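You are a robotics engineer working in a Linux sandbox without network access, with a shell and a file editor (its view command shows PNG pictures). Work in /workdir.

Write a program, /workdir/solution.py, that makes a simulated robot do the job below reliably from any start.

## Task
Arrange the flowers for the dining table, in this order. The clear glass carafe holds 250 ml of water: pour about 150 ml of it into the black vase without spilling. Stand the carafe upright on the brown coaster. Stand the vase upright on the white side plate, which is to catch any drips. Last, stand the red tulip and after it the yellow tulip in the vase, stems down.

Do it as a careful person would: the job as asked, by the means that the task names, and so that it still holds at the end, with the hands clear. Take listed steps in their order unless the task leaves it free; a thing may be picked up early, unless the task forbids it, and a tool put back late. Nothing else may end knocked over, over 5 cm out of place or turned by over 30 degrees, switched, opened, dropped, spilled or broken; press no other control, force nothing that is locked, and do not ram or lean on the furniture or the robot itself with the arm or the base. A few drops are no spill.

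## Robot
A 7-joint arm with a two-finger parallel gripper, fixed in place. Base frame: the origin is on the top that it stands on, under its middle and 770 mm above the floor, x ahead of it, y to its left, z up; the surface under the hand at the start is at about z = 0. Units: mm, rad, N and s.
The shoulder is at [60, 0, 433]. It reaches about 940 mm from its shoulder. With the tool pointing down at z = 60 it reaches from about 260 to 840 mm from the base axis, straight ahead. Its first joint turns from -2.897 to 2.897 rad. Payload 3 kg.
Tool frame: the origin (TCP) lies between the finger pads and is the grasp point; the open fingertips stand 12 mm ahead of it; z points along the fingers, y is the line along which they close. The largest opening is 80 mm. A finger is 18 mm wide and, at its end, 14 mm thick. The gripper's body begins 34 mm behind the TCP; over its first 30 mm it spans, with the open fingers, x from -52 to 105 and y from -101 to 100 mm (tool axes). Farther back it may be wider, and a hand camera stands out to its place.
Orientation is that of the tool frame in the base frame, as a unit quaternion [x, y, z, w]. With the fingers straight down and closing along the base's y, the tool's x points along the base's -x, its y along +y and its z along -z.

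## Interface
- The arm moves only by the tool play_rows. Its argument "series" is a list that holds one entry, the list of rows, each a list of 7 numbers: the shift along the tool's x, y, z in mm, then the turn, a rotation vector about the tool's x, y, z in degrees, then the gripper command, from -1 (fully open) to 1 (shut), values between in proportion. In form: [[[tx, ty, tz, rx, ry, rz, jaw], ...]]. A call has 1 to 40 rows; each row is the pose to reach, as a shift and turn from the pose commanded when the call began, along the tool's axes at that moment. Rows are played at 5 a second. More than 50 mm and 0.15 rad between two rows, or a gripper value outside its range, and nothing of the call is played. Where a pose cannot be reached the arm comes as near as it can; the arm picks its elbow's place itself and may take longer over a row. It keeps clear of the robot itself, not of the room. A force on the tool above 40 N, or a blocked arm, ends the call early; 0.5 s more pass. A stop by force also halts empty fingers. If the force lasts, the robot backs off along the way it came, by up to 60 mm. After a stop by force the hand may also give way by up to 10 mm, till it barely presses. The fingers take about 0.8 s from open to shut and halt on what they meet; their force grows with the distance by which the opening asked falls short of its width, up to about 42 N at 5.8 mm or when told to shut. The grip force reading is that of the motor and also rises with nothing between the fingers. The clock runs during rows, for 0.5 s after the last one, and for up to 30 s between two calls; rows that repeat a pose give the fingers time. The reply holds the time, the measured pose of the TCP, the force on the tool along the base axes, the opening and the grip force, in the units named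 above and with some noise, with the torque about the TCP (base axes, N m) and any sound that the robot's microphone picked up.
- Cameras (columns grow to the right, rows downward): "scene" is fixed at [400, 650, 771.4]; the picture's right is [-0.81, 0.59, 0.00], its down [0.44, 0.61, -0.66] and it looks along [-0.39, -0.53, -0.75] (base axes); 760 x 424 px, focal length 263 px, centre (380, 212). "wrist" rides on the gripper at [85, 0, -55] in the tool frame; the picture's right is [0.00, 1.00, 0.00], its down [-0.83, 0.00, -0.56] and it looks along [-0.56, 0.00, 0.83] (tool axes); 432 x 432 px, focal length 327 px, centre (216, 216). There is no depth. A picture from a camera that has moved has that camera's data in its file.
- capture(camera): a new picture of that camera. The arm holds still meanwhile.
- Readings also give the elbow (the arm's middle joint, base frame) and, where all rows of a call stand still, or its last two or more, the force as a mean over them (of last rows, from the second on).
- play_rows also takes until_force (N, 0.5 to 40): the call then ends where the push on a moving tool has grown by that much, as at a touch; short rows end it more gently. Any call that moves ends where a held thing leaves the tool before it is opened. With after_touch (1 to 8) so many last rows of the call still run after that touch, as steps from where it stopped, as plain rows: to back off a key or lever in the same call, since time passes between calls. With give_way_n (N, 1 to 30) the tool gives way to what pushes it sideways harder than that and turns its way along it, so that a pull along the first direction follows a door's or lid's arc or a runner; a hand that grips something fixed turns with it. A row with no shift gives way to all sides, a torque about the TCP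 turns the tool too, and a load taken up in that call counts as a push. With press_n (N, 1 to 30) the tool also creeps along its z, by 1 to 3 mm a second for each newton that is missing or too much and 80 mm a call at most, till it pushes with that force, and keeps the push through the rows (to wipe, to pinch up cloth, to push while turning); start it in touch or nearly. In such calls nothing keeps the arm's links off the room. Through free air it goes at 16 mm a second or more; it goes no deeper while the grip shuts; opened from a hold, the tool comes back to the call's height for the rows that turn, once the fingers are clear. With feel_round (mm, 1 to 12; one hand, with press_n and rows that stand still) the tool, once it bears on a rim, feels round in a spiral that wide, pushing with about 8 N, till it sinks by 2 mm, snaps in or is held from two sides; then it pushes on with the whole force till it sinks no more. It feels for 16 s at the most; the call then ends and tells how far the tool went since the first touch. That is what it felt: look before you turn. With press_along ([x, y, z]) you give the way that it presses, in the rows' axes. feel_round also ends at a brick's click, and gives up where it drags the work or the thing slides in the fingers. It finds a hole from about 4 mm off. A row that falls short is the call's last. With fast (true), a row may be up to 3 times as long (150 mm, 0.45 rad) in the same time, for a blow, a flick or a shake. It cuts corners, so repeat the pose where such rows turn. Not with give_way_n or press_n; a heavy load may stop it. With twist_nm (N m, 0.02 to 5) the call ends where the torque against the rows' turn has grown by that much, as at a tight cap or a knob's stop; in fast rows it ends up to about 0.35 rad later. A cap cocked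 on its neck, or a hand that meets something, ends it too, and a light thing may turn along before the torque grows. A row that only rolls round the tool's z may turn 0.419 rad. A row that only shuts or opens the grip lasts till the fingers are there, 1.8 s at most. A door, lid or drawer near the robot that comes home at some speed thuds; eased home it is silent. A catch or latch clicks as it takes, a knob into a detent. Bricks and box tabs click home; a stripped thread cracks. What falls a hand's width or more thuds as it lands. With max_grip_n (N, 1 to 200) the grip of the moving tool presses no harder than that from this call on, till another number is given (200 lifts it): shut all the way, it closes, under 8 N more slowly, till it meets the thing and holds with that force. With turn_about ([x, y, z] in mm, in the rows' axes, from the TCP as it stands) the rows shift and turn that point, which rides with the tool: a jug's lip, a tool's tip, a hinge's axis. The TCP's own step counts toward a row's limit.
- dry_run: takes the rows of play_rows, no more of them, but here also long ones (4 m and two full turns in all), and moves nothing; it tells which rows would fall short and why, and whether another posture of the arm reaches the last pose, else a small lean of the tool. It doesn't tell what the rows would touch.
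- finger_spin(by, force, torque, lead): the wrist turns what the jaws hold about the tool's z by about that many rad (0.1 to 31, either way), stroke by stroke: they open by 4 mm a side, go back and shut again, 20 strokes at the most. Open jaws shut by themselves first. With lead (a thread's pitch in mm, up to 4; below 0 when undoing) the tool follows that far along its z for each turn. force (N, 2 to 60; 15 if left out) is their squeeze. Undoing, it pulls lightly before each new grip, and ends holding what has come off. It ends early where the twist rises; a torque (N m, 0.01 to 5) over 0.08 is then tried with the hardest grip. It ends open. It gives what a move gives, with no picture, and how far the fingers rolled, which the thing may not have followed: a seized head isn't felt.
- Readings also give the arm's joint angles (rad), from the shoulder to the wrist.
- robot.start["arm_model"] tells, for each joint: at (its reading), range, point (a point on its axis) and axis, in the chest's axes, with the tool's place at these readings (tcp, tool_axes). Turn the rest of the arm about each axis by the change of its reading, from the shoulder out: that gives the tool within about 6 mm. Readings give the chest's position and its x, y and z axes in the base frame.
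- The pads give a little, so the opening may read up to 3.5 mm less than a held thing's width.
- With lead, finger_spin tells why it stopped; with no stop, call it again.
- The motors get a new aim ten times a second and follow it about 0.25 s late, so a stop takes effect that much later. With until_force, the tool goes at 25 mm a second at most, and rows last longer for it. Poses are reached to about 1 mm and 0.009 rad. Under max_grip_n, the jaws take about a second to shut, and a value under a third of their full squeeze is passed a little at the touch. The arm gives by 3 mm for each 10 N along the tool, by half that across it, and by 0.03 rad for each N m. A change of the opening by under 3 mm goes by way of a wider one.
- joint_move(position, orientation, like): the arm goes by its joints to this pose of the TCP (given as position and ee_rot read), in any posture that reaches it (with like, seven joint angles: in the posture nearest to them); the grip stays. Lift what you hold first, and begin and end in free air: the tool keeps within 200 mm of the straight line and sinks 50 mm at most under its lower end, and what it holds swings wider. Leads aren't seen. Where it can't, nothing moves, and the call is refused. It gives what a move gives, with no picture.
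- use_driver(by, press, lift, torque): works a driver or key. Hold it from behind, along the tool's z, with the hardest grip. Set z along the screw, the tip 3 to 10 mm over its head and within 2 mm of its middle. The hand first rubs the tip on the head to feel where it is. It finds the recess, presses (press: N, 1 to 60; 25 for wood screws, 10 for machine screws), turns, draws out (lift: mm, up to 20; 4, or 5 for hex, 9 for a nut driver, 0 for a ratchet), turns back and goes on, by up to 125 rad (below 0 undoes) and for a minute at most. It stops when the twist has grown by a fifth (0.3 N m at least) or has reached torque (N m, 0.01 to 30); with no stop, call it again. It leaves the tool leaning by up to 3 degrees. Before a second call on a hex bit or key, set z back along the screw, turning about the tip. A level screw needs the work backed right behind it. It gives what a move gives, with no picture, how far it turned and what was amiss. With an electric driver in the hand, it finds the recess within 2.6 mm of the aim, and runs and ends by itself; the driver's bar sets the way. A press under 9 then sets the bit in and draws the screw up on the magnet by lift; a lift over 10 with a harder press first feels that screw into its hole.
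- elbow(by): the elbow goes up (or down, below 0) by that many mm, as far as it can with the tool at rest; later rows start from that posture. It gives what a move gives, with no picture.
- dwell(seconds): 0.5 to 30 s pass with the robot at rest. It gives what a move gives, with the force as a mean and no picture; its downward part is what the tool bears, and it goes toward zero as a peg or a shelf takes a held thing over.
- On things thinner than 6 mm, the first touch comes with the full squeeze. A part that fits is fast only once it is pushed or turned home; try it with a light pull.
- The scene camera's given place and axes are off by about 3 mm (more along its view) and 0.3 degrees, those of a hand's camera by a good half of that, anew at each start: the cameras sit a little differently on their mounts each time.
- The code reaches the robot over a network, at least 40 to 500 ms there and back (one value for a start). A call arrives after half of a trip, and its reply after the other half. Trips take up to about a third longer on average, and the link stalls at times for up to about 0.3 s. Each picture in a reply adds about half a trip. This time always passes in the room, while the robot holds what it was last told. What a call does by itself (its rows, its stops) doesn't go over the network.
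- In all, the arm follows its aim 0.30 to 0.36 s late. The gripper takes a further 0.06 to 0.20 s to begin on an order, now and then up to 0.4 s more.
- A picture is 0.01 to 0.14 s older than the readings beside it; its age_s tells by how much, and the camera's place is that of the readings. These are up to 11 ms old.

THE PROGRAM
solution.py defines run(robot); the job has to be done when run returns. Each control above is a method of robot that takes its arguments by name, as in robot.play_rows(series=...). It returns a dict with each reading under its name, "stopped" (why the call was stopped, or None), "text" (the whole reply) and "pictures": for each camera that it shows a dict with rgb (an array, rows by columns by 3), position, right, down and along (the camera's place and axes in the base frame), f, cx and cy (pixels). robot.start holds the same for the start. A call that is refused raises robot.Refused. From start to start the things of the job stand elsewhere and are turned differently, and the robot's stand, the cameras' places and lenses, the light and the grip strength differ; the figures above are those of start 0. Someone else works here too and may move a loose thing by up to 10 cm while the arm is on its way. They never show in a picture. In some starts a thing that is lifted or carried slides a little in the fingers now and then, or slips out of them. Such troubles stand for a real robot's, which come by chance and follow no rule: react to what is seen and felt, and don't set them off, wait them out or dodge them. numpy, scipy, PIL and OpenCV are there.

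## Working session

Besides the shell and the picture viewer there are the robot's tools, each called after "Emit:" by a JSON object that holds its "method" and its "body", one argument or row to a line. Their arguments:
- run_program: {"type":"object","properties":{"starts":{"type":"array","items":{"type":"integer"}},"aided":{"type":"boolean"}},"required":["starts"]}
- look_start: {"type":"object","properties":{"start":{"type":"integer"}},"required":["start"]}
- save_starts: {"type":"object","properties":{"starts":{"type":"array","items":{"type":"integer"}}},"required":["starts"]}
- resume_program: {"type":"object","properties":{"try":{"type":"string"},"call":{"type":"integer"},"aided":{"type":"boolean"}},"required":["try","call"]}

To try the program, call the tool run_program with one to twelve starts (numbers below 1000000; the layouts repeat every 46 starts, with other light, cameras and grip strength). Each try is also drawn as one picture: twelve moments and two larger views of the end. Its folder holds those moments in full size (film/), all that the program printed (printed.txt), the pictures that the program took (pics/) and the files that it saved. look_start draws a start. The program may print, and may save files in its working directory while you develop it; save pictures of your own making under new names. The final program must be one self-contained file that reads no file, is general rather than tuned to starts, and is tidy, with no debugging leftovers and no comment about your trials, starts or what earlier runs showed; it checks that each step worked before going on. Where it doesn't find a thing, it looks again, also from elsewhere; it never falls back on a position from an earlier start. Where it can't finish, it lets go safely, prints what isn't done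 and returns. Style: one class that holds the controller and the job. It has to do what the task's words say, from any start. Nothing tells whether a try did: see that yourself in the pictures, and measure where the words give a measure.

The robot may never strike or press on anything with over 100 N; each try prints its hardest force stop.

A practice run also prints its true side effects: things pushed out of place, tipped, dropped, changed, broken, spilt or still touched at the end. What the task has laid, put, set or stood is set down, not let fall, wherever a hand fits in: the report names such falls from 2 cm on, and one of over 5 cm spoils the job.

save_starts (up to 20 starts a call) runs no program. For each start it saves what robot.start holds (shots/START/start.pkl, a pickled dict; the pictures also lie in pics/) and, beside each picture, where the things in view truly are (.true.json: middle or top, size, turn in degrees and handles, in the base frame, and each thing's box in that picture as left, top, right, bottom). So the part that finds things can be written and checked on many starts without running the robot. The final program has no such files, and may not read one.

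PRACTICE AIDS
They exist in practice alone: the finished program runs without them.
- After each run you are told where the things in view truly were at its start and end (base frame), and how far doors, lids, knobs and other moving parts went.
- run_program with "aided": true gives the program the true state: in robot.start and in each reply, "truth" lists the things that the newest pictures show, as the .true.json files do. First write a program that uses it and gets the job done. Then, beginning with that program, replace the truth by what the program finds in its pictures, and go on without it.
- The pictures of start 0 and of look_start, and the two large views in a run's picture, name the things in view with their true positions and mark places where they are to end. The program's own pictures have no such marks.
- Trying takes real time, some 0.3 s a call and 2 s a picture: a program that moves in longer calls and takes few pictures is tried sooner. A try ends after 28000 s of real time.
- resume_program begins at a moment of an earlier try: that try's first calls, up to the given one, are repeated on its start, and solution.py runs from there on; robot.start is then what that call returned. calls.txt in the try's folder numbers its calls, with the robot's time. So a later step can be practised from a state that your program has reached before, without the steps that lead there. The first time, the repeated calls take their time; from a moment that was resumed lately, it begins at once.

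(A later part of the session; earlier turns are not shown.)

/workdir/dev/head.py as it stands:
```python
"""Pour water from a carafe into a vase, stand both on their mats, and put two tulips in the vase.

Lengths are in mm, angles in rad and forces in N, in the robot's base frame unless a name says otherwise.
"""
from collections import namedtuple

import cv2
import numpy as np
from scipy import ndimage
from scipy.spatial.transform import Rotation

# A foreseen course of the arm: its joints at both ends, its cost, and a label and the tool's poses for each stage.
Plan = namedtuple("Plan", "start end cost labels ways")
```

View /workdir/dev/m.png

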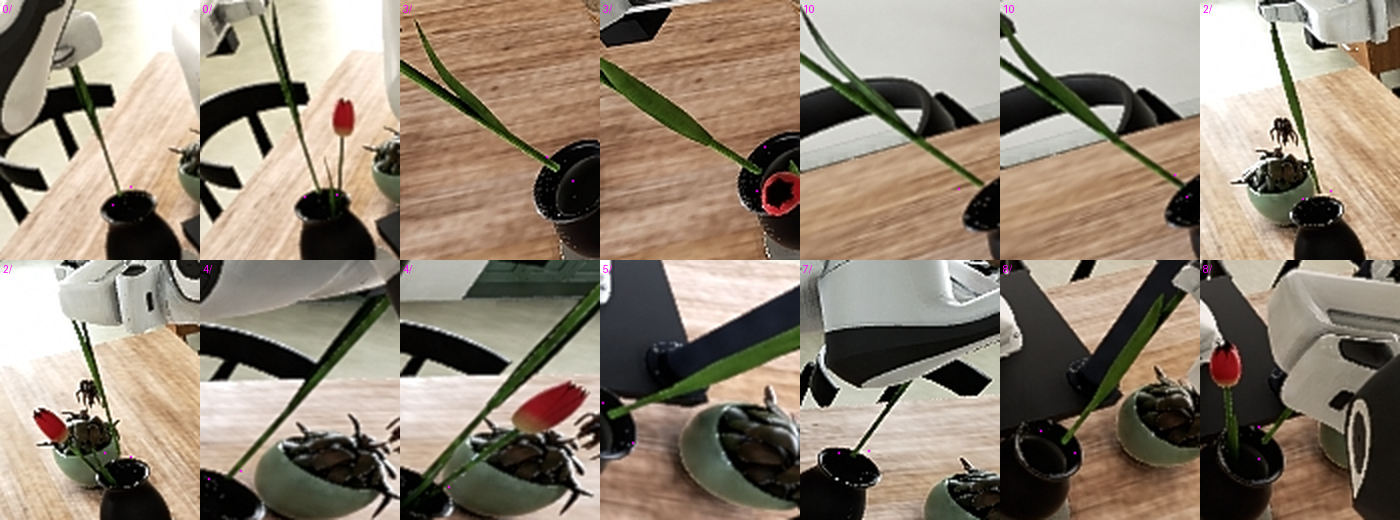

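```bash
cd /workdir; wc -l dev/head.py dev/p_*.py; cat dev/p_job.py
```

```text
   13 dev/head.py
  189 dev/p_geom.py
   19 dev/p_init.py
  497 dev/p_job.py
  194 dev/p_motion.py
  277 dev/p_vision.py
  105 dev/p_ways.py
 1294 total

    # ------------------------------------------------------------ looking

    def look(self, camera):
        picture = self.robot.capture(camera=camera)["pictures"][camera]
        load = load_of(self.held["name"], self.held["hold"]) if self.held else ()
        return make_view(picture, self.joints, self.reading["gripper_width"], load)

    def survey(self, names, attempt=0):
        """Sweep the hand's camera over the table from high up, and take the likeliest place for each of names."""
        views, side = [], 1 if self.joints[0] > 0 else -1
        for i, azimuth in enumerate(side * np.linspace(1.4, -1.4, 5) * (1, 1.35, 0.75)[attempt % 3]):
            self.travel(np.array([azimuth, -0.15 + 0.2 * (attempt % 3), 0, 1.45 - 0.15 * (attempt % 3), 0, 2.22, 0]), self.room())
            views += [self.look(camera) for camera in (("wrist",) if i % 4 else ("wrist", "scene"))]
        self.table = find_table(views)
        if not self.table.any():
            raise RuntimeError("found no table")
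        for name in names:
            self.votes[name] = evidence(views, name, PLAN[self.table], 8)
            self.places.pop(name, None)
            if self.guess(name):
                self.locate(views, name, 15)
        known = [(x, y, z, radius + 10) for name in self.places for x, y, radius, bottom, top in self.posts(name)
                 for z in np.arange(bottom + 10, top + 5, 30)]
        self.clutter = find_clutter(views, self.table, np.reshape(known, (-1, 4)))
        outward, corners = circle(1, count=16)[:, :2], np.array([SHOULDER, *self.places.values()])[:, :2]
        self.bounds = np.c_[outward, (corners @ outward.T).max(0) + 430]

    def guess(self, name):
        """Take the place that the last survey favours for a thing, never the same one twice; False if there is none."""
        places, votes = PLAN[self.table], self.votes.get(name, np.zeros(1))
        if votes.max() < 0.15:
            return False
        self.places[name] = places[votes.argmax()]
        self.headings.setdefault(name, 0.0)
        votes[np.linalg.norm(places - self.places[name], axis=1) < 70] = 0
        return True

    def sighting(self, views, name, reach):
        """Where the views show a thing within reach of its last place: place, heading and their vote."""
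        place = self.places[name]
        if name not in TULIPS:
            found, vote = pinpoint(views, name, place, reach)
            return found, 0.0, vote
        head, vote = find_head(views, name, grid(at(place, 18), reach + 40, 4))
        base, heading, green = trace_tulip(views, name, head)
        return base, heading, min(vote, green - 0.2)

    def locate(self, views, name, reach=130, needed=0.25):
        """Update a thing's place from the views; False if they don't show it."""
        place, heading, vote = self.sighting(views, name, reach)
        if vote > needed:
            self.places[name], self.headings[name] = place, heading
        return vote > needed

    def look_at(self, target, distance, attempt=0):
        """A view of target from above; later attempts look from other sides."""
        choices = []
        for lean in (0.1, 0.35, 0.6, 0.85):
            for side in np.arange(4) * np.pi / 2:
                for spin in np.arange(4) * np.pi / 2:
                    axes = turn(2, yaw_of(target - SHOULDER) + side) @ turn(1, np.pi - lean) @ turn(2, spin)
                    frame = pose(target - distance * axes[:, 2], axes) @ inverse(pose(CAMERA_PLACE, CAMERA_AXES))
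                    cost = 0.25 * lean if not attempt else abs(lean - 0.35) + 0.3 * abs(wrap(side - attempt * np.pi / 2))
                    choices.append((None, frame, cost))
        self.go_to_best(self.begin(choices, self.room(), 2), self.room(), "a place to look from")
        return self.look("wrist")

    def find(self, name):
        """Make sure of a thing's place from close by. If it isn't there, look from elsewhere, and then all over."""
        height, distance = CLOSE_LOOKS[name]
        for attempt in range(3):
            if attempt or name not in self.places:
                self.survey([name], attempt)
            for candidate in range(3):
                if name not in self.places or (candidate and not self.guess(name)):
                    break
                for side in range(2):
                    target = self.places[name] + height * UP
                    view = self.look_at(target, distance + 110 * side, side * (attempt + 1))
                    if self.locate([view], name, 130 + 70 * side, 0.45):
                        if np.linalg.norm((self.places[name] - target)[:2]) > 70:
                            self.locate([self.look_at(self.places[name] + height * UP, distance)], name)
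                        return
        self.places.pop(name, None)
        raise RuntimeError(f"didn't find the {name}")

    def watch(self, camera="scene", names=THINGS):
        """Check whether things are still where they were; the names of those that the camera shows elsewhere."""
        views, moved = [self.look(camera)], []
        for name in names:
            if name not in self.places or name in self.covered + self.standing:
                continue
            place = self.places[name]
            middle = place + 35 * level(self.headings[name]) if name in TULIPS else place
            here = evidence(views, name, grid(middle, 14, 4), 8).max()
            if here < 0.2:
                found, heading, vote = self.sighting(views, name, 125)
                if vote > max(here, 0) + 0.3 and np.linalg.norm(found - place) > 18:
                    print(f"the {name} has been moved")
                    self.places[name], self.headings[name] = found, heading
                    moved.append(name)
        return moved

    def find_in_vase(self, name):
        """Whether a tulip stands in the vase; also notes where the heads of all that do are, and the vase."""
        heads = grid(np.zeros(3), 150, 4)
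        heads[:, 2] = VASE_FLOOR + np.sqrt((STEM + HEAD / 2) ** 2 - 1.7 * (heads ** 2).sum(1))
        views = []
        for attempt in range(3):
            views.append(self.look_at(self.places["vase"] + 260 * UP, 400, attempt))
            if not attempt:
                self.locate(views, "vase", 15)
                views.append(self.look("scene"))
            found = {tulip: find_head(views, tulip, self.places["vase"] + heads) for tulip in {name, *self.standing}}
            seen = {tulip: place for tulip, (place, vote) in found.items() if vote > 0.9}
            self.places.update(seen)
            if name in seen:
                self.standing = list(found)
                return True
        if name in self.standing:
            self.standing.remove(name)
            del self.places[name]
        return False

    # ------------------------------------------------------------ picking up and setting down

    def go_to_best(self, plans, room, what):
        """Travel to the beginning of the best plan that there is a way to."""
        for plan in plans[:4]:
            route = self.route(self.joints, plan.start, room)
            if route:
                self.travel(plan.start, room, route)
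                return plan
        raise RuntimeError(f"the arm can't reach {what}")

    def frame_of(self, name, yaw):
        return lying(self.places[name], self.headings[name]) if name in TULIPS else upright(self.places[name], yaw)

    def plan_pick(self, name, by_foot=False):
        """Plans for reaching a thing and lifting it; their first label is the turn of its frame and the hold."""
        yaws = [0.0] if name in TULIPS else np.arange(0, 2 * np.pi, np.pi / (12 if name == "carafe" else 6))
        choices = [((yaw, hold), approach(name, self.frame_of(name, yaw) @ hold)[0], cost)
                   for yaw in yaws for hold, cost in holds(name, by_foot)]

        def way_in(plan):
            yaw, hold = plan.labels[0]
            frames = approach(name, self.frame_of(name, yaw) @ hold)
            return [(None, between(frames + [shifted(frames[-1], LIFT * UP)]), 0)]

        fingers = [(0, side * (OPENING[name] / 2 + 8), -14, 18) for side in (1, -1)]
        plans = self.begin(choices, self.room(), 8 if name in TULIPS else 4)
        return self.extend(plans, way_in, self.room(fingers, near=TULIPS if name in TULIPS else [name]), 120)

    def widening(self, plans, onward):
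        """What onward makes of the best plans, or of more of them if that isn't good."""
        found = []
        for some in (plans[:20], plans[20:]):
            if some and not (found and found[0].cost < 0.6):
                found = sorted(found + onward(some), key=lambda plan: plan.cost)
        return found

    def pick_up(self, name, onward, by_foot=False):
        """Grip a thing in a way that suits what onward makes of the plans, and lift it a little."""
        for _ in range(4):
            plan = self.go_to_best(self.widening(self.plan_pick(name, by_foot), onward), self.room(), f"the {name}")
            (yaw, hold), planned = plan.labels[0], self.frame_of(name, 0)
            self.set_opening(OPENING[name])
            others = set(self.watch()) - {name}
            if not self.locate([self.look("wrist")], name):
                self.find(name)
                continue
            change = abs(self.frame_of(name, 0) - planned)
            if not others and change[:3, 3].max() < 20 and change[:3, :3].max() < 0.15 and self.reach_in(name, yaw, hold):
                break
        else:
            raise RuntimeError(f"the {name} didn't stay where it was seen")
        self.set_opening(0, 3)
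        width, (least, most) = self.reading["gripper_width"], GRIPPED_WIDTH[name]
        if not least < width < most:
            self.withdraw(name)
            raise RuntimeError(f"the fingers closed to {width:.0f} mm, not on the {name}")
        self.held = {"name": name, "hold": hold, "width": width, "by foot": by_foot, "from": self.frame_of(name, yaw)}
        del self.places[name]
        self.play([shifted(self.tool, LIFT * UP)], step=12)
        if name not in TULIPS:
            self.balance()

    def reach_in(self, name, yaw, hold):
        """Bring the open fingers round a thing; False, with the hand back out, if it has moved meanwhile."""
        outside, lined_up, grasp = approach(name, self.frame_of(name, yaw) @ hold)
        self.play([lined_up], step=18)
        self.settle(lined_up)
        if (name == "carafe" and self.watch("wrist", [name])) or self.play([grasp], step=4, touch=2.5):
            self.play([lined_up, outside], step=12)
            return False
        return True

    def balance(self):
        """Find from the torque how the held thing hangs, correct the hold, and bring the thing upright."""
        name, forces, moments = self.held["name"], [], []
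        for _ in range(6):
            forces.append(self.weigh(0.5))
            moments.append(self.reading["moment"])
        weight, moment = np.mean(forces), np.mean(moments, 0)
        if weight < 3:
            raise RuntimeError(f"the {name} doesn't hang in the fingers")
        thing = self.tool @ inverse(self.held["hold"])
        expected = apply(thing, CENTRE_OF_MASS[name] * UP) - self.tool[:3, 3]
        offset = 1000 * np.array([moment[1], -moment[0]]) / weight
        felt = at(offset, -np.sqrt(max(expected @ expected - offset @ offset, 1)))
        twist = Rotation.from_rotvec(self.tool[:3, :3].T @ np.cross(unit(felt), unit(expected)))
        if twist.magnitude() > 0.04:
            self.held["hold"] = self.held["hold"] @ pose(np.zeros(3), twist.as_matrix())
        thing = self.tool @ inverse(self.held["hold"])
        self.settle(upright(thing[:3, 3], yaw_of(thing[:3, 0])) @ self.held["hold"])

    def lower(self, frame, force):
        """Lower the held thing till it meets something, slowly near frame; how far above frame that was."""
        if not self.play([shifted(frame, 10 * UP)], step=5, touch=force):
            if not self.play([shifted(frame, -25 * UP)], step=1.6, touch=force):
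                raise RuntimeError(f"the {self.held['name']} met nothing to stand on")
        return self.tool[2, 3] - frame[2, 3]

    def hand_over_weight(self):
        for _ in range(8):
            bearing = self.weigh(0.7)
            if bearing < 1:
                return
            self.play([shifted(self.tool, -np.clip(0.3 * bearing, 0.8, 2.5) * UP)], step=2)
        raise RuntimeError(f"the {self.held['name']} doesn't come to rest")

    def release(self, place):
        """Open the fingers bit by bit, so that the thing settles between them, and draw the hand back."""
        name, width = self.held["name"], self.held["width"]
        self.held, self.places[name] = None, place
        for more in (4, 9):
            self.set_opening(width + more, 3)
        self.withdraw(name)

    def withdraw(self, name):
        self.set_opening(OPENING[name] + (15 if name in TULIPS else 0), 3)
        self.play(withdrawal(name, self.tool), step=14)

    def put_back(self):
        """Set the held thing down where it was picked up."""
        name, hold, frame = self.held["name"], self.held["hold"], self.held["from"]
        if name in TULIPS:
            room = self.room(load_of(name, hold))
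            self.go_to_best(self.begin([(None, shifted(frame, 70 * UP) @ hold, 0)], room), room, "the table")
            self.lay_down(at(apply(frame, STEM * UP), 0), self.headings[name])
        else:
            self.carry(lambda plans: self.plan_carry(plans, name, [(None, shifted(frame, 30 * UP), 0)]), "its old place")
            self.lower(frame @ hold, 3)
            self.hand_over_weight()
            self.release(frame[:3, 3])

    def lay_down(self, place, yaw):
        name = self.held["name"]
        self.play([approach(name, lying(place, yaw) @ self.held["hold"])[-1]], step=4, touch=2.5)
        self.headings[name] = yaw
        self.release(place)

    def hold_in(self, plan):
        return self.held["hold"] if self.held else plan.labels[0][1]

    def by_hold(self, plans):
        """The holds that plans use, each with its plans."""
        groups = {}
        for plan in plans:
            groups.setdefault(self.hold_in(plan).tobytes(), (self.hold_in(plan), []))[1].append(plan)
        return groups.values()

    def plan_carry(self, plans, name, goals, near=(), keep=24):
        """Continue plans by each kind of carry to each of the goals (label, upright pose of the thing, cost)."""
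        found = []
        for hold, group in self.by_hold(plans):
            flat = lying(np.zeros(3), 0.0) @ hold if name in TULIPS else hold

            def choices(plan):
                start = tool_pose(plan.end) @ inverse(flat)
                for label, goal, cost in goals:
                    ends = np.array([start, goal])
                    if abs(wrap(np.diff(yaw_of(ends[:, :3, 0]) - yaw_of(ends[:, :3, 3] - SHOULDER))[0])) < 2.3:
                        yield from ((label, swing(start, goal, height, bulge) @ flat, cost + more) for height, bulge, more in CARRIES)

            found += self.extend(group, choices, self.room(load_of(name, hold), [name], near), keep)
        return sorted(found, key=lambda plan: plan.cost)

    def spot_on(self, name, mat):
        return clear_of_stand(at(self.places[mat], BASE_TOP), POSTS[name][0][0])

    def plan_setting(self, plans, name, mat):
        """Continue plans by carrying a thing to just over a mat, lowering it and drawing the hand back."""
        goals = [(yaw, upright(self.spot_on(name, mat) + 30 * UP, yaw), 0) for yaw in np.arange(0, 2 * np.pi, np.pi / 8)]

        def way_out(plan):
            over = tool_pose(plan.end)
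            return [(None, between([over] + withdrawal(name, shifted(over, -30 * UP))), 0)]

        return self.extend(self.plan_carry(plans, name, goals, [mat]), way_out, self.room(gone=[name]))

    def carry(self, planner, what):
        """Take the first stage of the best plan from here, anew as long as things turn out to have been moved."""
        self.watch()
        for _ in range(4):
            plans = planner(self.from_here())
            if not plans:
                raise RuntimeError(f"the arm can't carry the {self.held['name']} to {what}")
            self.play(plans[0].ways[0], step=22, step_angle=0.09)
            if not self.watch():
                return plans[0]
        raise RuntimeError("things don't stay where they were seen")

    def stand_on(self, name, mat):
        """Carry the held thing to a mat, set it down, and see that it stands there."""
        plan = self.carry(lambda plans: self.plan_setting(plans, name, mat), f"the {mat}")
        self.balance()
        spot = self.spot_on(name, mat)
        goal = upright(spot, plan.labels[0]) @ self.held["hold"]
        self.settle(shifted(goal, 30 * UP))
        if self.lower(goal, 3) > 20:
            raise RuntimeError(f"the {name} met something over the {mat}")
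        self.hand_over_weight()
        self.covered.append(mat)
        self.release(spot)
        self.find(name)
        if np.linalg.norm(self.places[name] - spot) > 18:
            self.covered.remove(mat)
            raise RuntimeError(f"the {name} stands off the middle of the {mat}")

    # ------------------------------------------------------------ the job

    def plan_pour(self, plans):
        """Continue plans by carrying the carafe to the vase, tipping it, and standing it on the coaster."""
        if not plans:
            return []
        vase, hold = self.places["vase"], self.hold_in(plans[0])
        load, tilts = load_of("carafe", hold), np.r_[7:101:7, 100:-1:-10].astype(float)
        tipping = self.room(load, gone=["carafe"], near=["vase"])
        goals = [((yaw, side), pouring(vase, yaw, side, 0.0), 0) for yaw in np.arange(0, 2 * np.pi, np.pi / 8) for side in (1, -1)
                 if self.begin([(None, pouring(vase, yaw, side, 100.0) @ hold, 0)], tipping, 1)]
        plans = self.plan_carry(plans, "carafe", goals, keep=150)
        plans = self.extend(plans, lambda plan: [(None, pouring(vase, *plan.labels[-1], tilts) @ hold, 0)], tipping, 16)
        return self.plan_setting(plans, "carafe", "coaster")

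    def pour(self):
        """Tip the held carafe over the vase in small steps until it has lost the weight of the water asked for."""
        yaw, side = self.carry(self.plan_pour, "the vase").labels[0]
        self.balance()

        def tip_to(degrees, pace):
            self.play(pouring(self.places["vase"], yaw, side, np.array(degrees, float)) @ self.held["hold"], 15, pace)

        def tilt():
            return np.degrees(np.arccos((self.tool @ inverse(self.held["hold"]))[2, 2]))

        def weigh_out(seconds):
            return (self.full_weight - self.weigh(seconds)) / NEWTON_PER_ML

        def tip_back(end):
            tip_to(np.r_[min(tilt(), 86):end:-4, end], 0.06)

        try:
            tip_to(np.r_[0:80:6], 0.07)
            if self.full_weight is None:
                self.full_weight = self.weigh(20)
            if "vase" in self.watch():
                raise RuntimeError("the vase isn't under the lip any more")
            tip_to([82, 86], 0.03)
            while self.poured < POUR_ML - 7 and tilt() < 108:
                before = tilt()
                tip_to([before + np.clip((POUR_ML - self.poured) / ML_PER_DEGREE / 2, 0.3, 2)], 0.01)
                self.weigh(3)
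                weighed = weigh_out(3 if self.poured < 90 else 8)
                foreseen = self.poured + ML_PER_DEGREE * max(tilt() - before, 0)
                self.poured = (weighed + foreseen) / 2 if self.poured > 25 and abs(weighed - foreseen) < 25 else weighed
            tip_back(78)
            self.poured = weigh_out(20)
        finally:
            if self.held:
                tip_back(0)
        print(f"poured {self.poured:.0f} ml")
        if self.poured < POUR_ML - 20:
            raise RuntimeError("too little water has run out")

    def water_vase(self):
        if not self.held:
            for name in ("coaster", "vase", "carafe"):
                self.find(name)
            self.pick_up("carafe", self.plan_pour)
        self.pour()

    def move_to_mat(self, name, mat):
        if not self.held:
            self.find(mat)
            self.find(name)
            self.pick_up(name, lambda plans: self.plan_setting(plans, name, mat))
        self.stand_on(name, mat)

    def plan_insertion(self, name, hold):
        """Plans for standing a held tulip in the vase, clear of one that is there already; labelled with its poses."""
        vase, choices = self.places["vase"], []
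        for yaw in np.arange(0, 2 * np.pi, np.pi / 12):
            foot, lean, cost = -14 * level(yaw), 0.2, 0
            for other in self.standing:
                taken = yaw_of(self.places[other] - vase)
                apart = wrap(yaw - taken)
                foot, lean = 15 * level(taken + np.copysign(np.pi / 2, apart)) - 8 * level(taken), 0.08
                cost = 0.25 * abs(abs(apart) - 0.9)
            frames = np.array(insertion(vase, yaw, foot, lean))
            choices.append((frames, frames[0] @ hold, cost))

        def way(plan):
            frames = list(plan.labels[0] @ hold)
            return [(None, between(frames + withdrawal(name, shifted(frames[-1], -12 * UP))), 0)]

        room = self.room([(0, 0, -8, 22)], gone=[name])
        return self.extend(self.begin(choices, room), way, room)

    def plan_laying(self, plans, name):
        """Continue plans by carrying a tulip, held by its foot, to a free place where its head is within reach."""
        base = self.held["from"][:3, 3] + STEM * self.held["from"][:3, 2] if self.held else self.places[name]
        heading, goals, posts = self.headings[name], [], self.room(gone=[name])[1] + STAND_POSTS
        for place in grid(at(base, 0), 420, 60).astype(float):
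            for yaw in heading + np.array([0, 0.5, -0.5, 1, -1]):
                points = stem_points(place, yaw, [-STEM - 20, -200, -100, -15, HEAD + 20])
                cells = np.clip((points - PLAN[0, 0])[:, :2] / CELL, 0, len(PLAN) - 1).astype(int)
                balls = np.r_[points, [place + 150 * UP]][None], np.array([45, 45, 45, 45, 30, 120])
                if (450 < np.linalg.norm((place - SHOULDER)[:2]) < 740 and self.table[tuple(cells.T)].all()
                        and gap_to_posts(*balls, posts)[0] > 15):
                    goals.append(((place, yaw), upright(place + LIFT * UP, yaw), np.linalg.norm(place - base) / 500 + abs(yaw - heading) / 4))
        return self.plan_carry(plans, name, sorted(goals, key=lambda goal: goal[2])[:20])

    def pick_tulip(self, name):
        """Pick a tulip up under its head; one that lies too far out for that is first fetched by its foot."""
        def insertable(plans):
            return [plan._replace(cost=plan.cost + best.cost) for hold, group in self.by_hold(plans)
                    for best in self.plan_insertion(name, hold)[:1] for plan in group]

        if not self.held:
            self.find(name)
            if not insertable(self.plan_pick(name)):
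                self.pick_up(name, lambda plans: self.plan_laying(plans, name), by_foot=True)
        if self.held and self.held["by foot"]:
            self.lay_down(*self.carry(lambda plans: self.plan_laying(plans, name), "a place within reach").labels[0])
            self.find(name)
        if not self.held:
            self.pick_up(name, insertable)

    def insert(self, name):
        """Lower the held tulip into the vase till its foot is on the floor, and let go."""
        self.look("wrist")
        hold = self.held["hold"]
        plan = self.go_to_best(self.plan_insertion(name, hold), self.room(load_of(name, hold)), "over the vase")
        over, inside, leaning = plan.labels[0] @ hold
        self.settle(over)
        self.look("wrist")
        if self.watch():
            raise RuntimeError("the way into the vase has changed")
        if self.play([inside, leaning], step=5, step_angle=0.03, touch=2.5) or abs(self.lower(shifted(leaning, -12 * UP), 2)) > 15:
            self.play([inside, over] if self.tool[2, 3] < inside[2, 3] else [over], step=12)
            raise RuntimeError(f"the {name} didn't reach the floor of the vase")
        self.standing.append(name)
        self.release(apply(plan.labels[0][-1], (STEM + HEAD / 2) * UP) + 30 * leaning[:3, 2])

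    def put_in_vase(self, name):
        if self.held or (name in self.places and name not in self.standing) or not self.find_in_vase(name):
            self.pick_tulip(name)
            self.insert(name)
            if not self.find_in_vase(name):
                raise RuntimeError(f"the {name} can't be seen in the vase")

    def attempt(self, words, step, tries=4):
        for _ in range(tries):
            try:
                step()
                return True
            except RuntimeError as trouble:
                print(f"trying to {words}: {trouble}")
        return False

    def run(self):
        steps = [("find the things", lambda: self.survey(THINGS)),
                 (f"pour {POUR_ML:.0f} ml of water into the vase", self.water_vase),
                 ("stand the carafe on the coaster", lambda: self.move_to_mat("carafe", "coaster")),
                 ("stand the vase on the plate", lambda: self.move_to_mat("vase", "plate"))]
        steps += [(f"stand the {name} in the vase", lambda name=name: self.put_in_vase(name)) for name in TULIPS]
        while steps and self.attempt(*steps[0]):
            steps.pop(0)
        if self.held:
            self.attempt(f"put the {self.held['name']} back", self.put_back, 1)
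        print("not done: " + "; ".join(words for words, _ in steps) if steps else "all done")


def run(robot):
    FlowerArranger(robot).run()
```

```bash
cd /workdir; cat dev/head.py dev/p_geom.py dev/p_ways.py
```

```text
"""Pour water from a carafe into a vase, stand both on their mats, and put two tulips in the vase.

Lengths are in mm, angles in rad and forces in N, in the robot's base frame unless a name says otherwise.
"""
from collections import namedtuple

import cv2
import numpy as np
from scipy import ndimage
from scipy.spatial.transform import Rotation

# A foreseen course of the arm: its joints at both ends, its cost, and a label and the tool's poses for each stage.
Plan = namedtuple("Plan", "start end cost labels ways")
# ---------------------------------------------------------------- geometry

UP = np.array([0.0, 0.0, 1.0])
SHOULDER = np.array([60.0, 0.0, 433.0])
LINK_OFFSETS = np.array([SHOULDER, [0, 0, 0], [0, 0, 0], [82.5, 0, 316], [-82.5, 0, 384], [0, 0, 0], [-88, 0, 207]])
JOINT_RANGE = np.array([[-2.862, 2.862], [-1.728, 1.728], [-2.862, 2.862], [0.47, 3.037],
                        [-2.862, 2.862], [-0.576, 3.124], [-3.648, 2.077]])


def unit(v):
    v = np.asarray(v, float)
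    return v / np.linalg.norm(v, axis=-1, keepdims=True)


def level(yaw):
    """The level unit vector that points towards yaw."""
    return np.stack([np.cos(yaw), np.sin(yaw), np.zeros_like(yaw)], -1)


def yaw_of(v):
    return np.arctan2(v[..., 1], v[..., 0])


def wrap(angle):
    return (angle + np.pi) % (2 * np.pi) - np.pi


def at(xy, z):
    return np.array([xy[0], xy[1], z], float)


def turn(axis, angle):
    """Rotation matrices about the coordinate axis with that index."""
    angle = np.asarray(angle, float)
    i, j = (axis + 1) % 3, (axis + 2) % 3
    rot = np.zeros(angle.shape + (3, 3))
    rot[..., axis, axis] = 1
    rot[..., i, i] = rot[..., j, j] = np.cos(angle)
    rot[..., j, i] = np.sin(angle)
    rot[..., i, j] = -rot[..., j, i]
    return rot


def pose(position, rotation):
    position, rotation = np.asarray(position, float), np.asarray(rotation, float)
    out = np.zeros(np.broadcast_shapes(position.shape[:-1], rotation.shape[:-2]) + (4, 4))
    out[..., :3, :3], out[..., :3, 3], out[..., 3, 3] = rotation, position, 1
    return out


def shifted(frame, shift):
    return pose(frame[..., :3, 3] + shift, frame[..., :3, :3])


def apply(frame, points):
    return np.asarray(points, float) @ frame[:3, :3].T + frame[:3, 3]


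def facing(yaw, pitch=0.0, roll=0.0):
    """Tool axes that point towards yaw and down by pitch, camera on top, then rolled about that heading."""
    return turn(2, yaw) @ turn(0, roll) @ turn(1, pitch) @ np.array([[0, 0, 1], [0, -1, 0], [1, 0, 0.0]])


def between(frames, step=25.0, step_angle=0.1):
    """Poses along the straight lines through frames, without the first."""
    out = []
    for a, b in zip(frames, frames[1:]):
        spin = Rotation.from_matrix(a[:3, :3].T @ b[:3, :3]).as_rotvec()
        shift = b[:3, 3] - a[:3, 3]
        count = max(1, int(np.ceil(max(np.linalg.norm(shift) / step, np.linalg.norm(spin) / step_angle) - 1e-6)))
        share = np.arange(1, count + 1)[:, None] / count
        out.append(pose(a[:3, 3] + share * shift, a[:3, :3] @ Rotation.from_rotvec(share * spin).as_matrix()))
    return np.concatenate(out)


# ---------------------------------------------------------------- the arm

def link_frames(q):
    """Axes and origins of the seven links; the last is the tool."""
    q = np.asarray(q, float)
    rot, origin = np.broadcast_to(np.eye(3), q.shape[:-1] + (3, 3)), np.zeros(q.shape[:-1] + (3,))
    rots, origins = [], []
    for i in range(7):
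        origin = origin + rot @ LINK_OFFSETS[i]
        rot = rot @ turn(1 if i % 2 else 2, q[..., i])
        rots.append(rot)
        origins.append(origin)
    return np.stack(rots, -3), np.stack(origins, -2)


def tool_pose(q):
    rots, origins = link_frames(q)
    return pose(origins[..., 6, :], rots[..., 6, :, :])


def joint_room(q):
    return np.minimum(q - JOINT_RANGE[:, 0], JOINT_RANGE[:, 1] - q).min(-1)


def postures(frame, step=0.03):
    """All sets of joint angles that put the tool at frame, in closed form for a sweep of the last joint."""
    upper, fore = LINK_OFFSETS[3], LINK_OFFSETS[4]
    q7 = np.arange(*JOINT_RANGE[6], step)
    rot6 = frame[:3, :3] @ turn(2, -q7)
    wrist = frame[:3, 3] - rot6 @ LINK_OFFSETS[6] - SHOULDER
    dot, cross = upper @ fore, upper[0] * fore[2] - upper[2] * fore[0]
    cos4 = ((wrist ** 2).sum(-1) - upper @ upper - fore @ fore) / (2 * np.hypot(dot, cross))
    q4 = np.arctan2(cross, dot) + np.arccos(np.clip(cos4, -1, 1))
    in4, in6 = turn(1, -q4) @ upper + fore, np.einsum("nji,nj->ni", rot6, wrist)
    sin5 = -in6[:, 1] / in4[:, 0]
    real = (abs(cos4) < 1) & (abs(sin5) < 1)
    q4, q7, rot6, in4, in6, sin5 = (x[real] for x in (q4, q7, rot6, in4, in6, sin5))
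    found = []
    for q5 in (np.arcsin(sin5), wrap(np.pi - np.arcsin(sin5))):
        q6 = wrap(np.arctan2(in4[:, 0] * np.cos(q5), in4[:, 2]) - np.arctan2(in6[:, 0], in6[:, 2]) - 1) + 1
        rot3 = rot6 @ turn(1, -q6) @ turn(2, -q5) @ turn(1, -q4)
        for s in (1, -1):
            found.append(np.stack([np.arctan2(s * rot3[:, 1, 2], s * rot3[:, 0, 2]),
                                   s * np.arccos(np.clip(rot3[:, 2, 2], -1, 1)),
                                   np.arctan2(s * rot3[:, 2, 1], -s * rot3[:, 2, 0]), q4, q5, q6, q7], 1))
    found = np.concatenate(found)
    return found[joint_room(found) > 0]


def step_towards(q, frames):
    """One least-motion step of the joints towards the tool poses, as the controller takes it; also the miss."""
    rots, origins = link_frames(q)
    axes = np.stack([rots[:, i, :, 1 if i % 2 else 2] for i in range(7)], 1)
    jac = np.concatenate([np.cross(axes, origins[:, 6:] - origins) / 300, axes], 2)
    spin = 0.5 * np.cross(rots[:, 6], frames[:, :3, :3], axis=1).sum(2)
    miss = np.concatenate([(frames[:, :3, 3] - origins[:, 6]) / 300, spin], 1)
    push = np.linalg.solve(jac.transpose(0, 2, 1) @ jac + 3e-4 * np.eye(6), miss[..., None])
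    return q + np.clip((jac @ push)[..., 0], -0.4, 0.4), np.linalg.norm(miss, axis=1)


# The arm as balls: link, centre in that link's frame, radius.
ARM_BALLS = np.array(
    [(0, 0, -70, 0, 62), (0, 0, 0, -70, 62), (0, 0, 0, -140, 62),
     (1, 0, 70, 0, 62), (1, 0, 0, 0, 62), (1, 0, 15, 100, 60), (1, 0, 0, 175, 58),
     (2, 0, 0, 240, 58), (2, 45, 25, 280, 58), (2, 82, 55, 316, 58),
     (3, 0, -55, 0, 58), (3, -42, -25, 50, 58), (3, -82, 0, 100, 58),
     (4, 0, 0, -225, 56), (4, 0, 45, -180, 46), (4, 0, 82, -130, 34), (4, 0, 88, -75, 38), (4, 0, 78, 0, 54),
     (5, 0, 5, 0, 54), (5, -45, 0, -5, 48), (5, -88, 0, -35, 50), (5, -88, 0, 15, 50),
     (6, 0, 0, -140, 50), (6, 0, -55, -125, 34), (6, 0, 55, -125, 34), (6, 0, 0, -90, 36), (6, 50, 0, -82, 22)]
    + [(6, 0, y, z, 27) for y in (-78, -40, 40, 78) for z in (-60, -92)]
    + [(6, 0, 0, -60, 27), (6, 85, 0, -57, 26)], float)
ELBOW_END = 13
FINGER_BALLS = np.array([(0, -50, -12, 22), (0, 50, -12, 22), (0, 0, -8, 20)], float)
# The robot's own stand: its plate (lowest and highest corner) and posts (x, y, radius, bottom, top).
STAND_PLATE = np.array([[-198.0, -131, 0], [150, 219, 101]])
STAND_POSTS = [(20, 0, 112, 100, 175), (45, 0, 85, 175, 250), (-165, 178, 30, 100, 1400)]
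CAMERA_PLACE = np.array([85.0, 0, -55])
CAMERA_AXES = np.array([[0, -0.826, -0.564], [1, 0, 0], [0, -0.564, 0.826]])


def ball_centres(q, load=()):
    """Links, centres and radii of the balls of the arm, and of a load given as balls in the tool's frame."""
    balls = np.vstack([ARM_BALLS] + [np.r_[6, ball] for ball in load])
    link = balls[:, 0].astype(int)
    rots, origins = link_frames(q)
    centres = np.empty(np.shape(q)[:-1] + (len(balls), 3))
    for i in range(7):
        centres[..., link == i, :] = balls[link == i, 1:4] @ rots[..., i, :, :].swapaxes(-1, -2) + origins[..., i, None, :]
    return link, centres, balls[:, 4]


def gap_to_posts(centres, radii, posts):
    """For each posture, the least gap between its balls and upright cylinders."""
    gap = np.full(len(centres), np.inf)
    for x, y, radius, bottom, top in posts:
        across = np.maximum(np.sqrt((centres[..., 0] - x) ** 2 + (centres[..., 1] - y) ** 2) - radius, 0)
        above = np.maximum(np.maximum(centres[..., 2] - top, bottom - centres[..., 2]), 0)
        gap = np.minimum(gap, (np.sqrt(across ** 2 + above ** 2) - radii).min(1))
    return gap


def gap_between(centres, radii, these, those):
    a, b = centres[:, these], centres[:, those]
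    square = (a ** 2).sum(2)[:, :, None] + (b ** 2).sum(2)[:, None] - 2 * a @ b.transpose(0, 2, 1)
    return (np.sqrt(np.maximum(square, 0)) - radii[these, None] - radii[those]).min((1, 2))


def spread_out(q, merit, count, apart=0.5):
    """Indices of the best postures that differ from each other."""
    left, chosen = np.argsort(-merit), []
    while len(left) and len(chosen) < count:
        chosen.append(left[0])
        left = left[np.linalg.norm(q[left] - q[left[0]], axis=1) > apart]
    return np.array(chosen, int)

# ---------------------------------------------------------------- grips and ways

# A thing's frame has its origin at its foot and z along its axis; a hold is the tool's pose in that frame.
NECK, PINCH, STEM_GRIP = 195.0, 187.0, STEM - 16
OPENING = {"carafe": 80, "vase": 40, "red tulip": 25, "yellow tulip": 25}
GRIPPED_WIDTH = {"carafe": (46, 63), "vase": (3, 15), "red tulip": (2, 11), "yellow tulip": (2, 11)}
CENTRE_OF_MASS = {"carafe": 85.0, "vase": 76.0}
BODIES = {"carafe": [(*p, 20) for p in circle(30, 19, 6)] + [(0, 0, 60, 50), (0, 0, 110, 49), (0, 0, 160, 38), (0, 0, 222, 42)],
          "vase": [(*p, 22) for p in circle(34, 21, 6)] + [(0, 0, 82, 68), (0, 0, 165, 52)]}
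BODIES.update({name: [(0, 0, z, 45) for z in range(0, 340, 55)] for name in TULIPS})
VASE_FLOOR, BASE_TOP = 8.0, 6.0
# Kinds of carry: height of the foot, outward bulge of the arc, and what speaks against it.
CARRIES = [(height, bulge, cost + abs(bulge) / 3000) for height, cost in ((42, 0), (140, 0.15), (245, 0.25), (305, 0.3))
           for bulge in (0, 130, -130 if height < 100 else 260)]
SAFE = 0.2
LIFT = 25.0
POUR_ML, NEWTON_PER_ML, ML_PER_DEGREE = 150.0, 0.00981, 24.0


def inverse(frame):
    return np.linalg.inv(frame)


def upright(place, yaw):
    return pose(place, turn(2, yaw))


def holds(name, by_foot=False):
    """The ways to hold a thing, each with what speaks against it. A tulip is held under its head or by its foot."""
    if name == "carafe":
        return [(pose([-2, 0, NECK], facing(0)), 0.0)]
    if name == "vase":
        return [(pose([-40, 0, PINCH], facing(0, np.pi / 2 - 0.25) @ turn(2, flip) @ turn(1, pitch)), 0.3 * abs(pitch))
                for flip in (np.pi / 2, -np.pi / 2) for pitch in (0, 0.4, -0.4)]
    if by_foot:
        return [(pose([-7, 0, 75], facing(0, -rise) @ turn(2, np.pi)), rise) for rise in (0.05, 0.3)]
    return [(pose([0, 0, STEM_GRIP], facing(0, -rise)), 0.6 * abs(rise - 0.1)) for rise in (0.05, 0.25, 0.42, 0.55, -0.2, -0.4)]


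def load_of(name, hold):
    """The balls of a held thing in the tool's frame."""
    balls = np.array(BODIES[name], float)
    return np.c_[apply(inverse(hold), balls[:, :3]), balls[:, 3]]


def lying(base, yaw):
    """The frame of a tulip on the table; its x axis points down."""
    end, top = stem_points(base, yaw, [-STEM, 0])
    along, left = unit(top - end), level(yaw + np.pi / 2)
    return pose(end, np.stack([np.cross(left, along), left, along], 1))


def approach(name, grasp):
    """The tool's poses on the way in: where it looks from, where it lines up, where it grips."""
    ahead = grasp[:3, 2]
    if name == "carafe":
        return [shifted(grasp, 120 * UP - 120 * ahead), shifted(grasp, -85 * ahead), grasp]
    if name == "vase":
        return [shifted(grasp, 50 * UP - 40 * ahead), shifted(grasp, -40 * ahead), grasp]
    grasp = shifted(grasp, max(0, 14.5 + 9 * abs(grasp[2, 0]) - grasp[2, 3]) * UP)
    return [shifted(grasp, 30 * grasp[:3, 0] + 50 * UP - 110 * ahead), shifted(grasp, -45 * ahead), grasp]


def withdrawal(name, tool):
    """The tool's poses on the way out, after it has let go."""
    ahead = tool[:3, 2]
    if ahead[2] < -0.7:
        return [tool, shifted(tool, -40 * ahead), shifted(tool, 60 * UP - 40 * ahead)]
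    return [tool, shifted(tool, -80 * ahead), shifted(tool, 50 * UP - 105 * ahead)]


def swing(start, goal, height, bulge):
    """Upright poses from start to goal: to a height, round the robot in an arc, and straight to the goal's height."""
    ends = np.array([start[:3, 3], goal[:3, 3]]) - at(SHOULDER, 0)
    (first, last), radius, yaw = yaw_of(ends), np.hypot(ends[:, 0], ends[:, 1]), yaw_of(start[:3, 0])
    spin = last - first + wrap(yaw_of(goal[:3, 0]) - yaw - last + first)
    arc = np.hypot(abs(last - first) * (radius.mean() + bulge / 2), np.ptp(radius) + 2 * abs(bulge))
    marks = np.cumsum(np.r_[0, np.ceil([abs(height - ends[0, 2]) / 35 + 0.01, max(arc / 35, abs(spin) / 0.13) + 0.01,
                                        abs(height - ends[1, 2]) / 35 + 0.01])])
    steps = np.arange(1, marks[-1] + 1)
    share, z = np.interp(steps, marks, [0, 0, 1, 1]), np.interp(steps, marks, [ends[0, 2], height, height, ends[1, 2]])
    out = radius[0] + share * (radius[1] - radius[0]) + bulge * np.sin(np.pi * share)
    return upright(at(SHOULDER, 0) + out[:, None] * level(first + share * (last - first)) + z[:, None] * UP, yaw + share * spin)


def pouring(vase, yaw, side, degrees):
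    """The carafe's poses as it tips sideways: beside the vase at first, with its lip over the mouth before it flows."""
    rot = turn(2, yaw) @ turn(0, side * np.radians(degrees))
    away = np.interp(degrees, [50, 78, 86, 110], [170, 106, 72, 54])[..., None]
    neck = vase + (VASE_TOP + 89) * UP - away * side * level(yaw - np.pi / 2) - 10 * level(yaw)
    return pose(neck - NECK * rot[..., 2], rot)


def insertion(vase, yaw, foot, lean):
    """A tulip's poses: over the vase, well inside it, and leaning away from the hand just over its floor."""
    over = upright(vase + 0.6 * foot, yaw)
    return [shifted(over, (VASE_TOP + 30) * UP), shifted(over, 125 * UP),
            pose(vase + foot + (VASE_FLOOR + 12) * UP, turn(2, yaw) @ turn(1, lean))]


def clear_of_stand(place, radius):
    """The nearest place at which a thing of that radius has room beside the robot's stand."""
    nearest = at(np.clip(place, STAND_PLATE[0], STAND_PLATE[1]), place[2])
    return nearest + unit(place - nearest + 1e-6 * level(yaw_of(place))) * max(np.linalg.norm(place - nearest), radius + 5)
```

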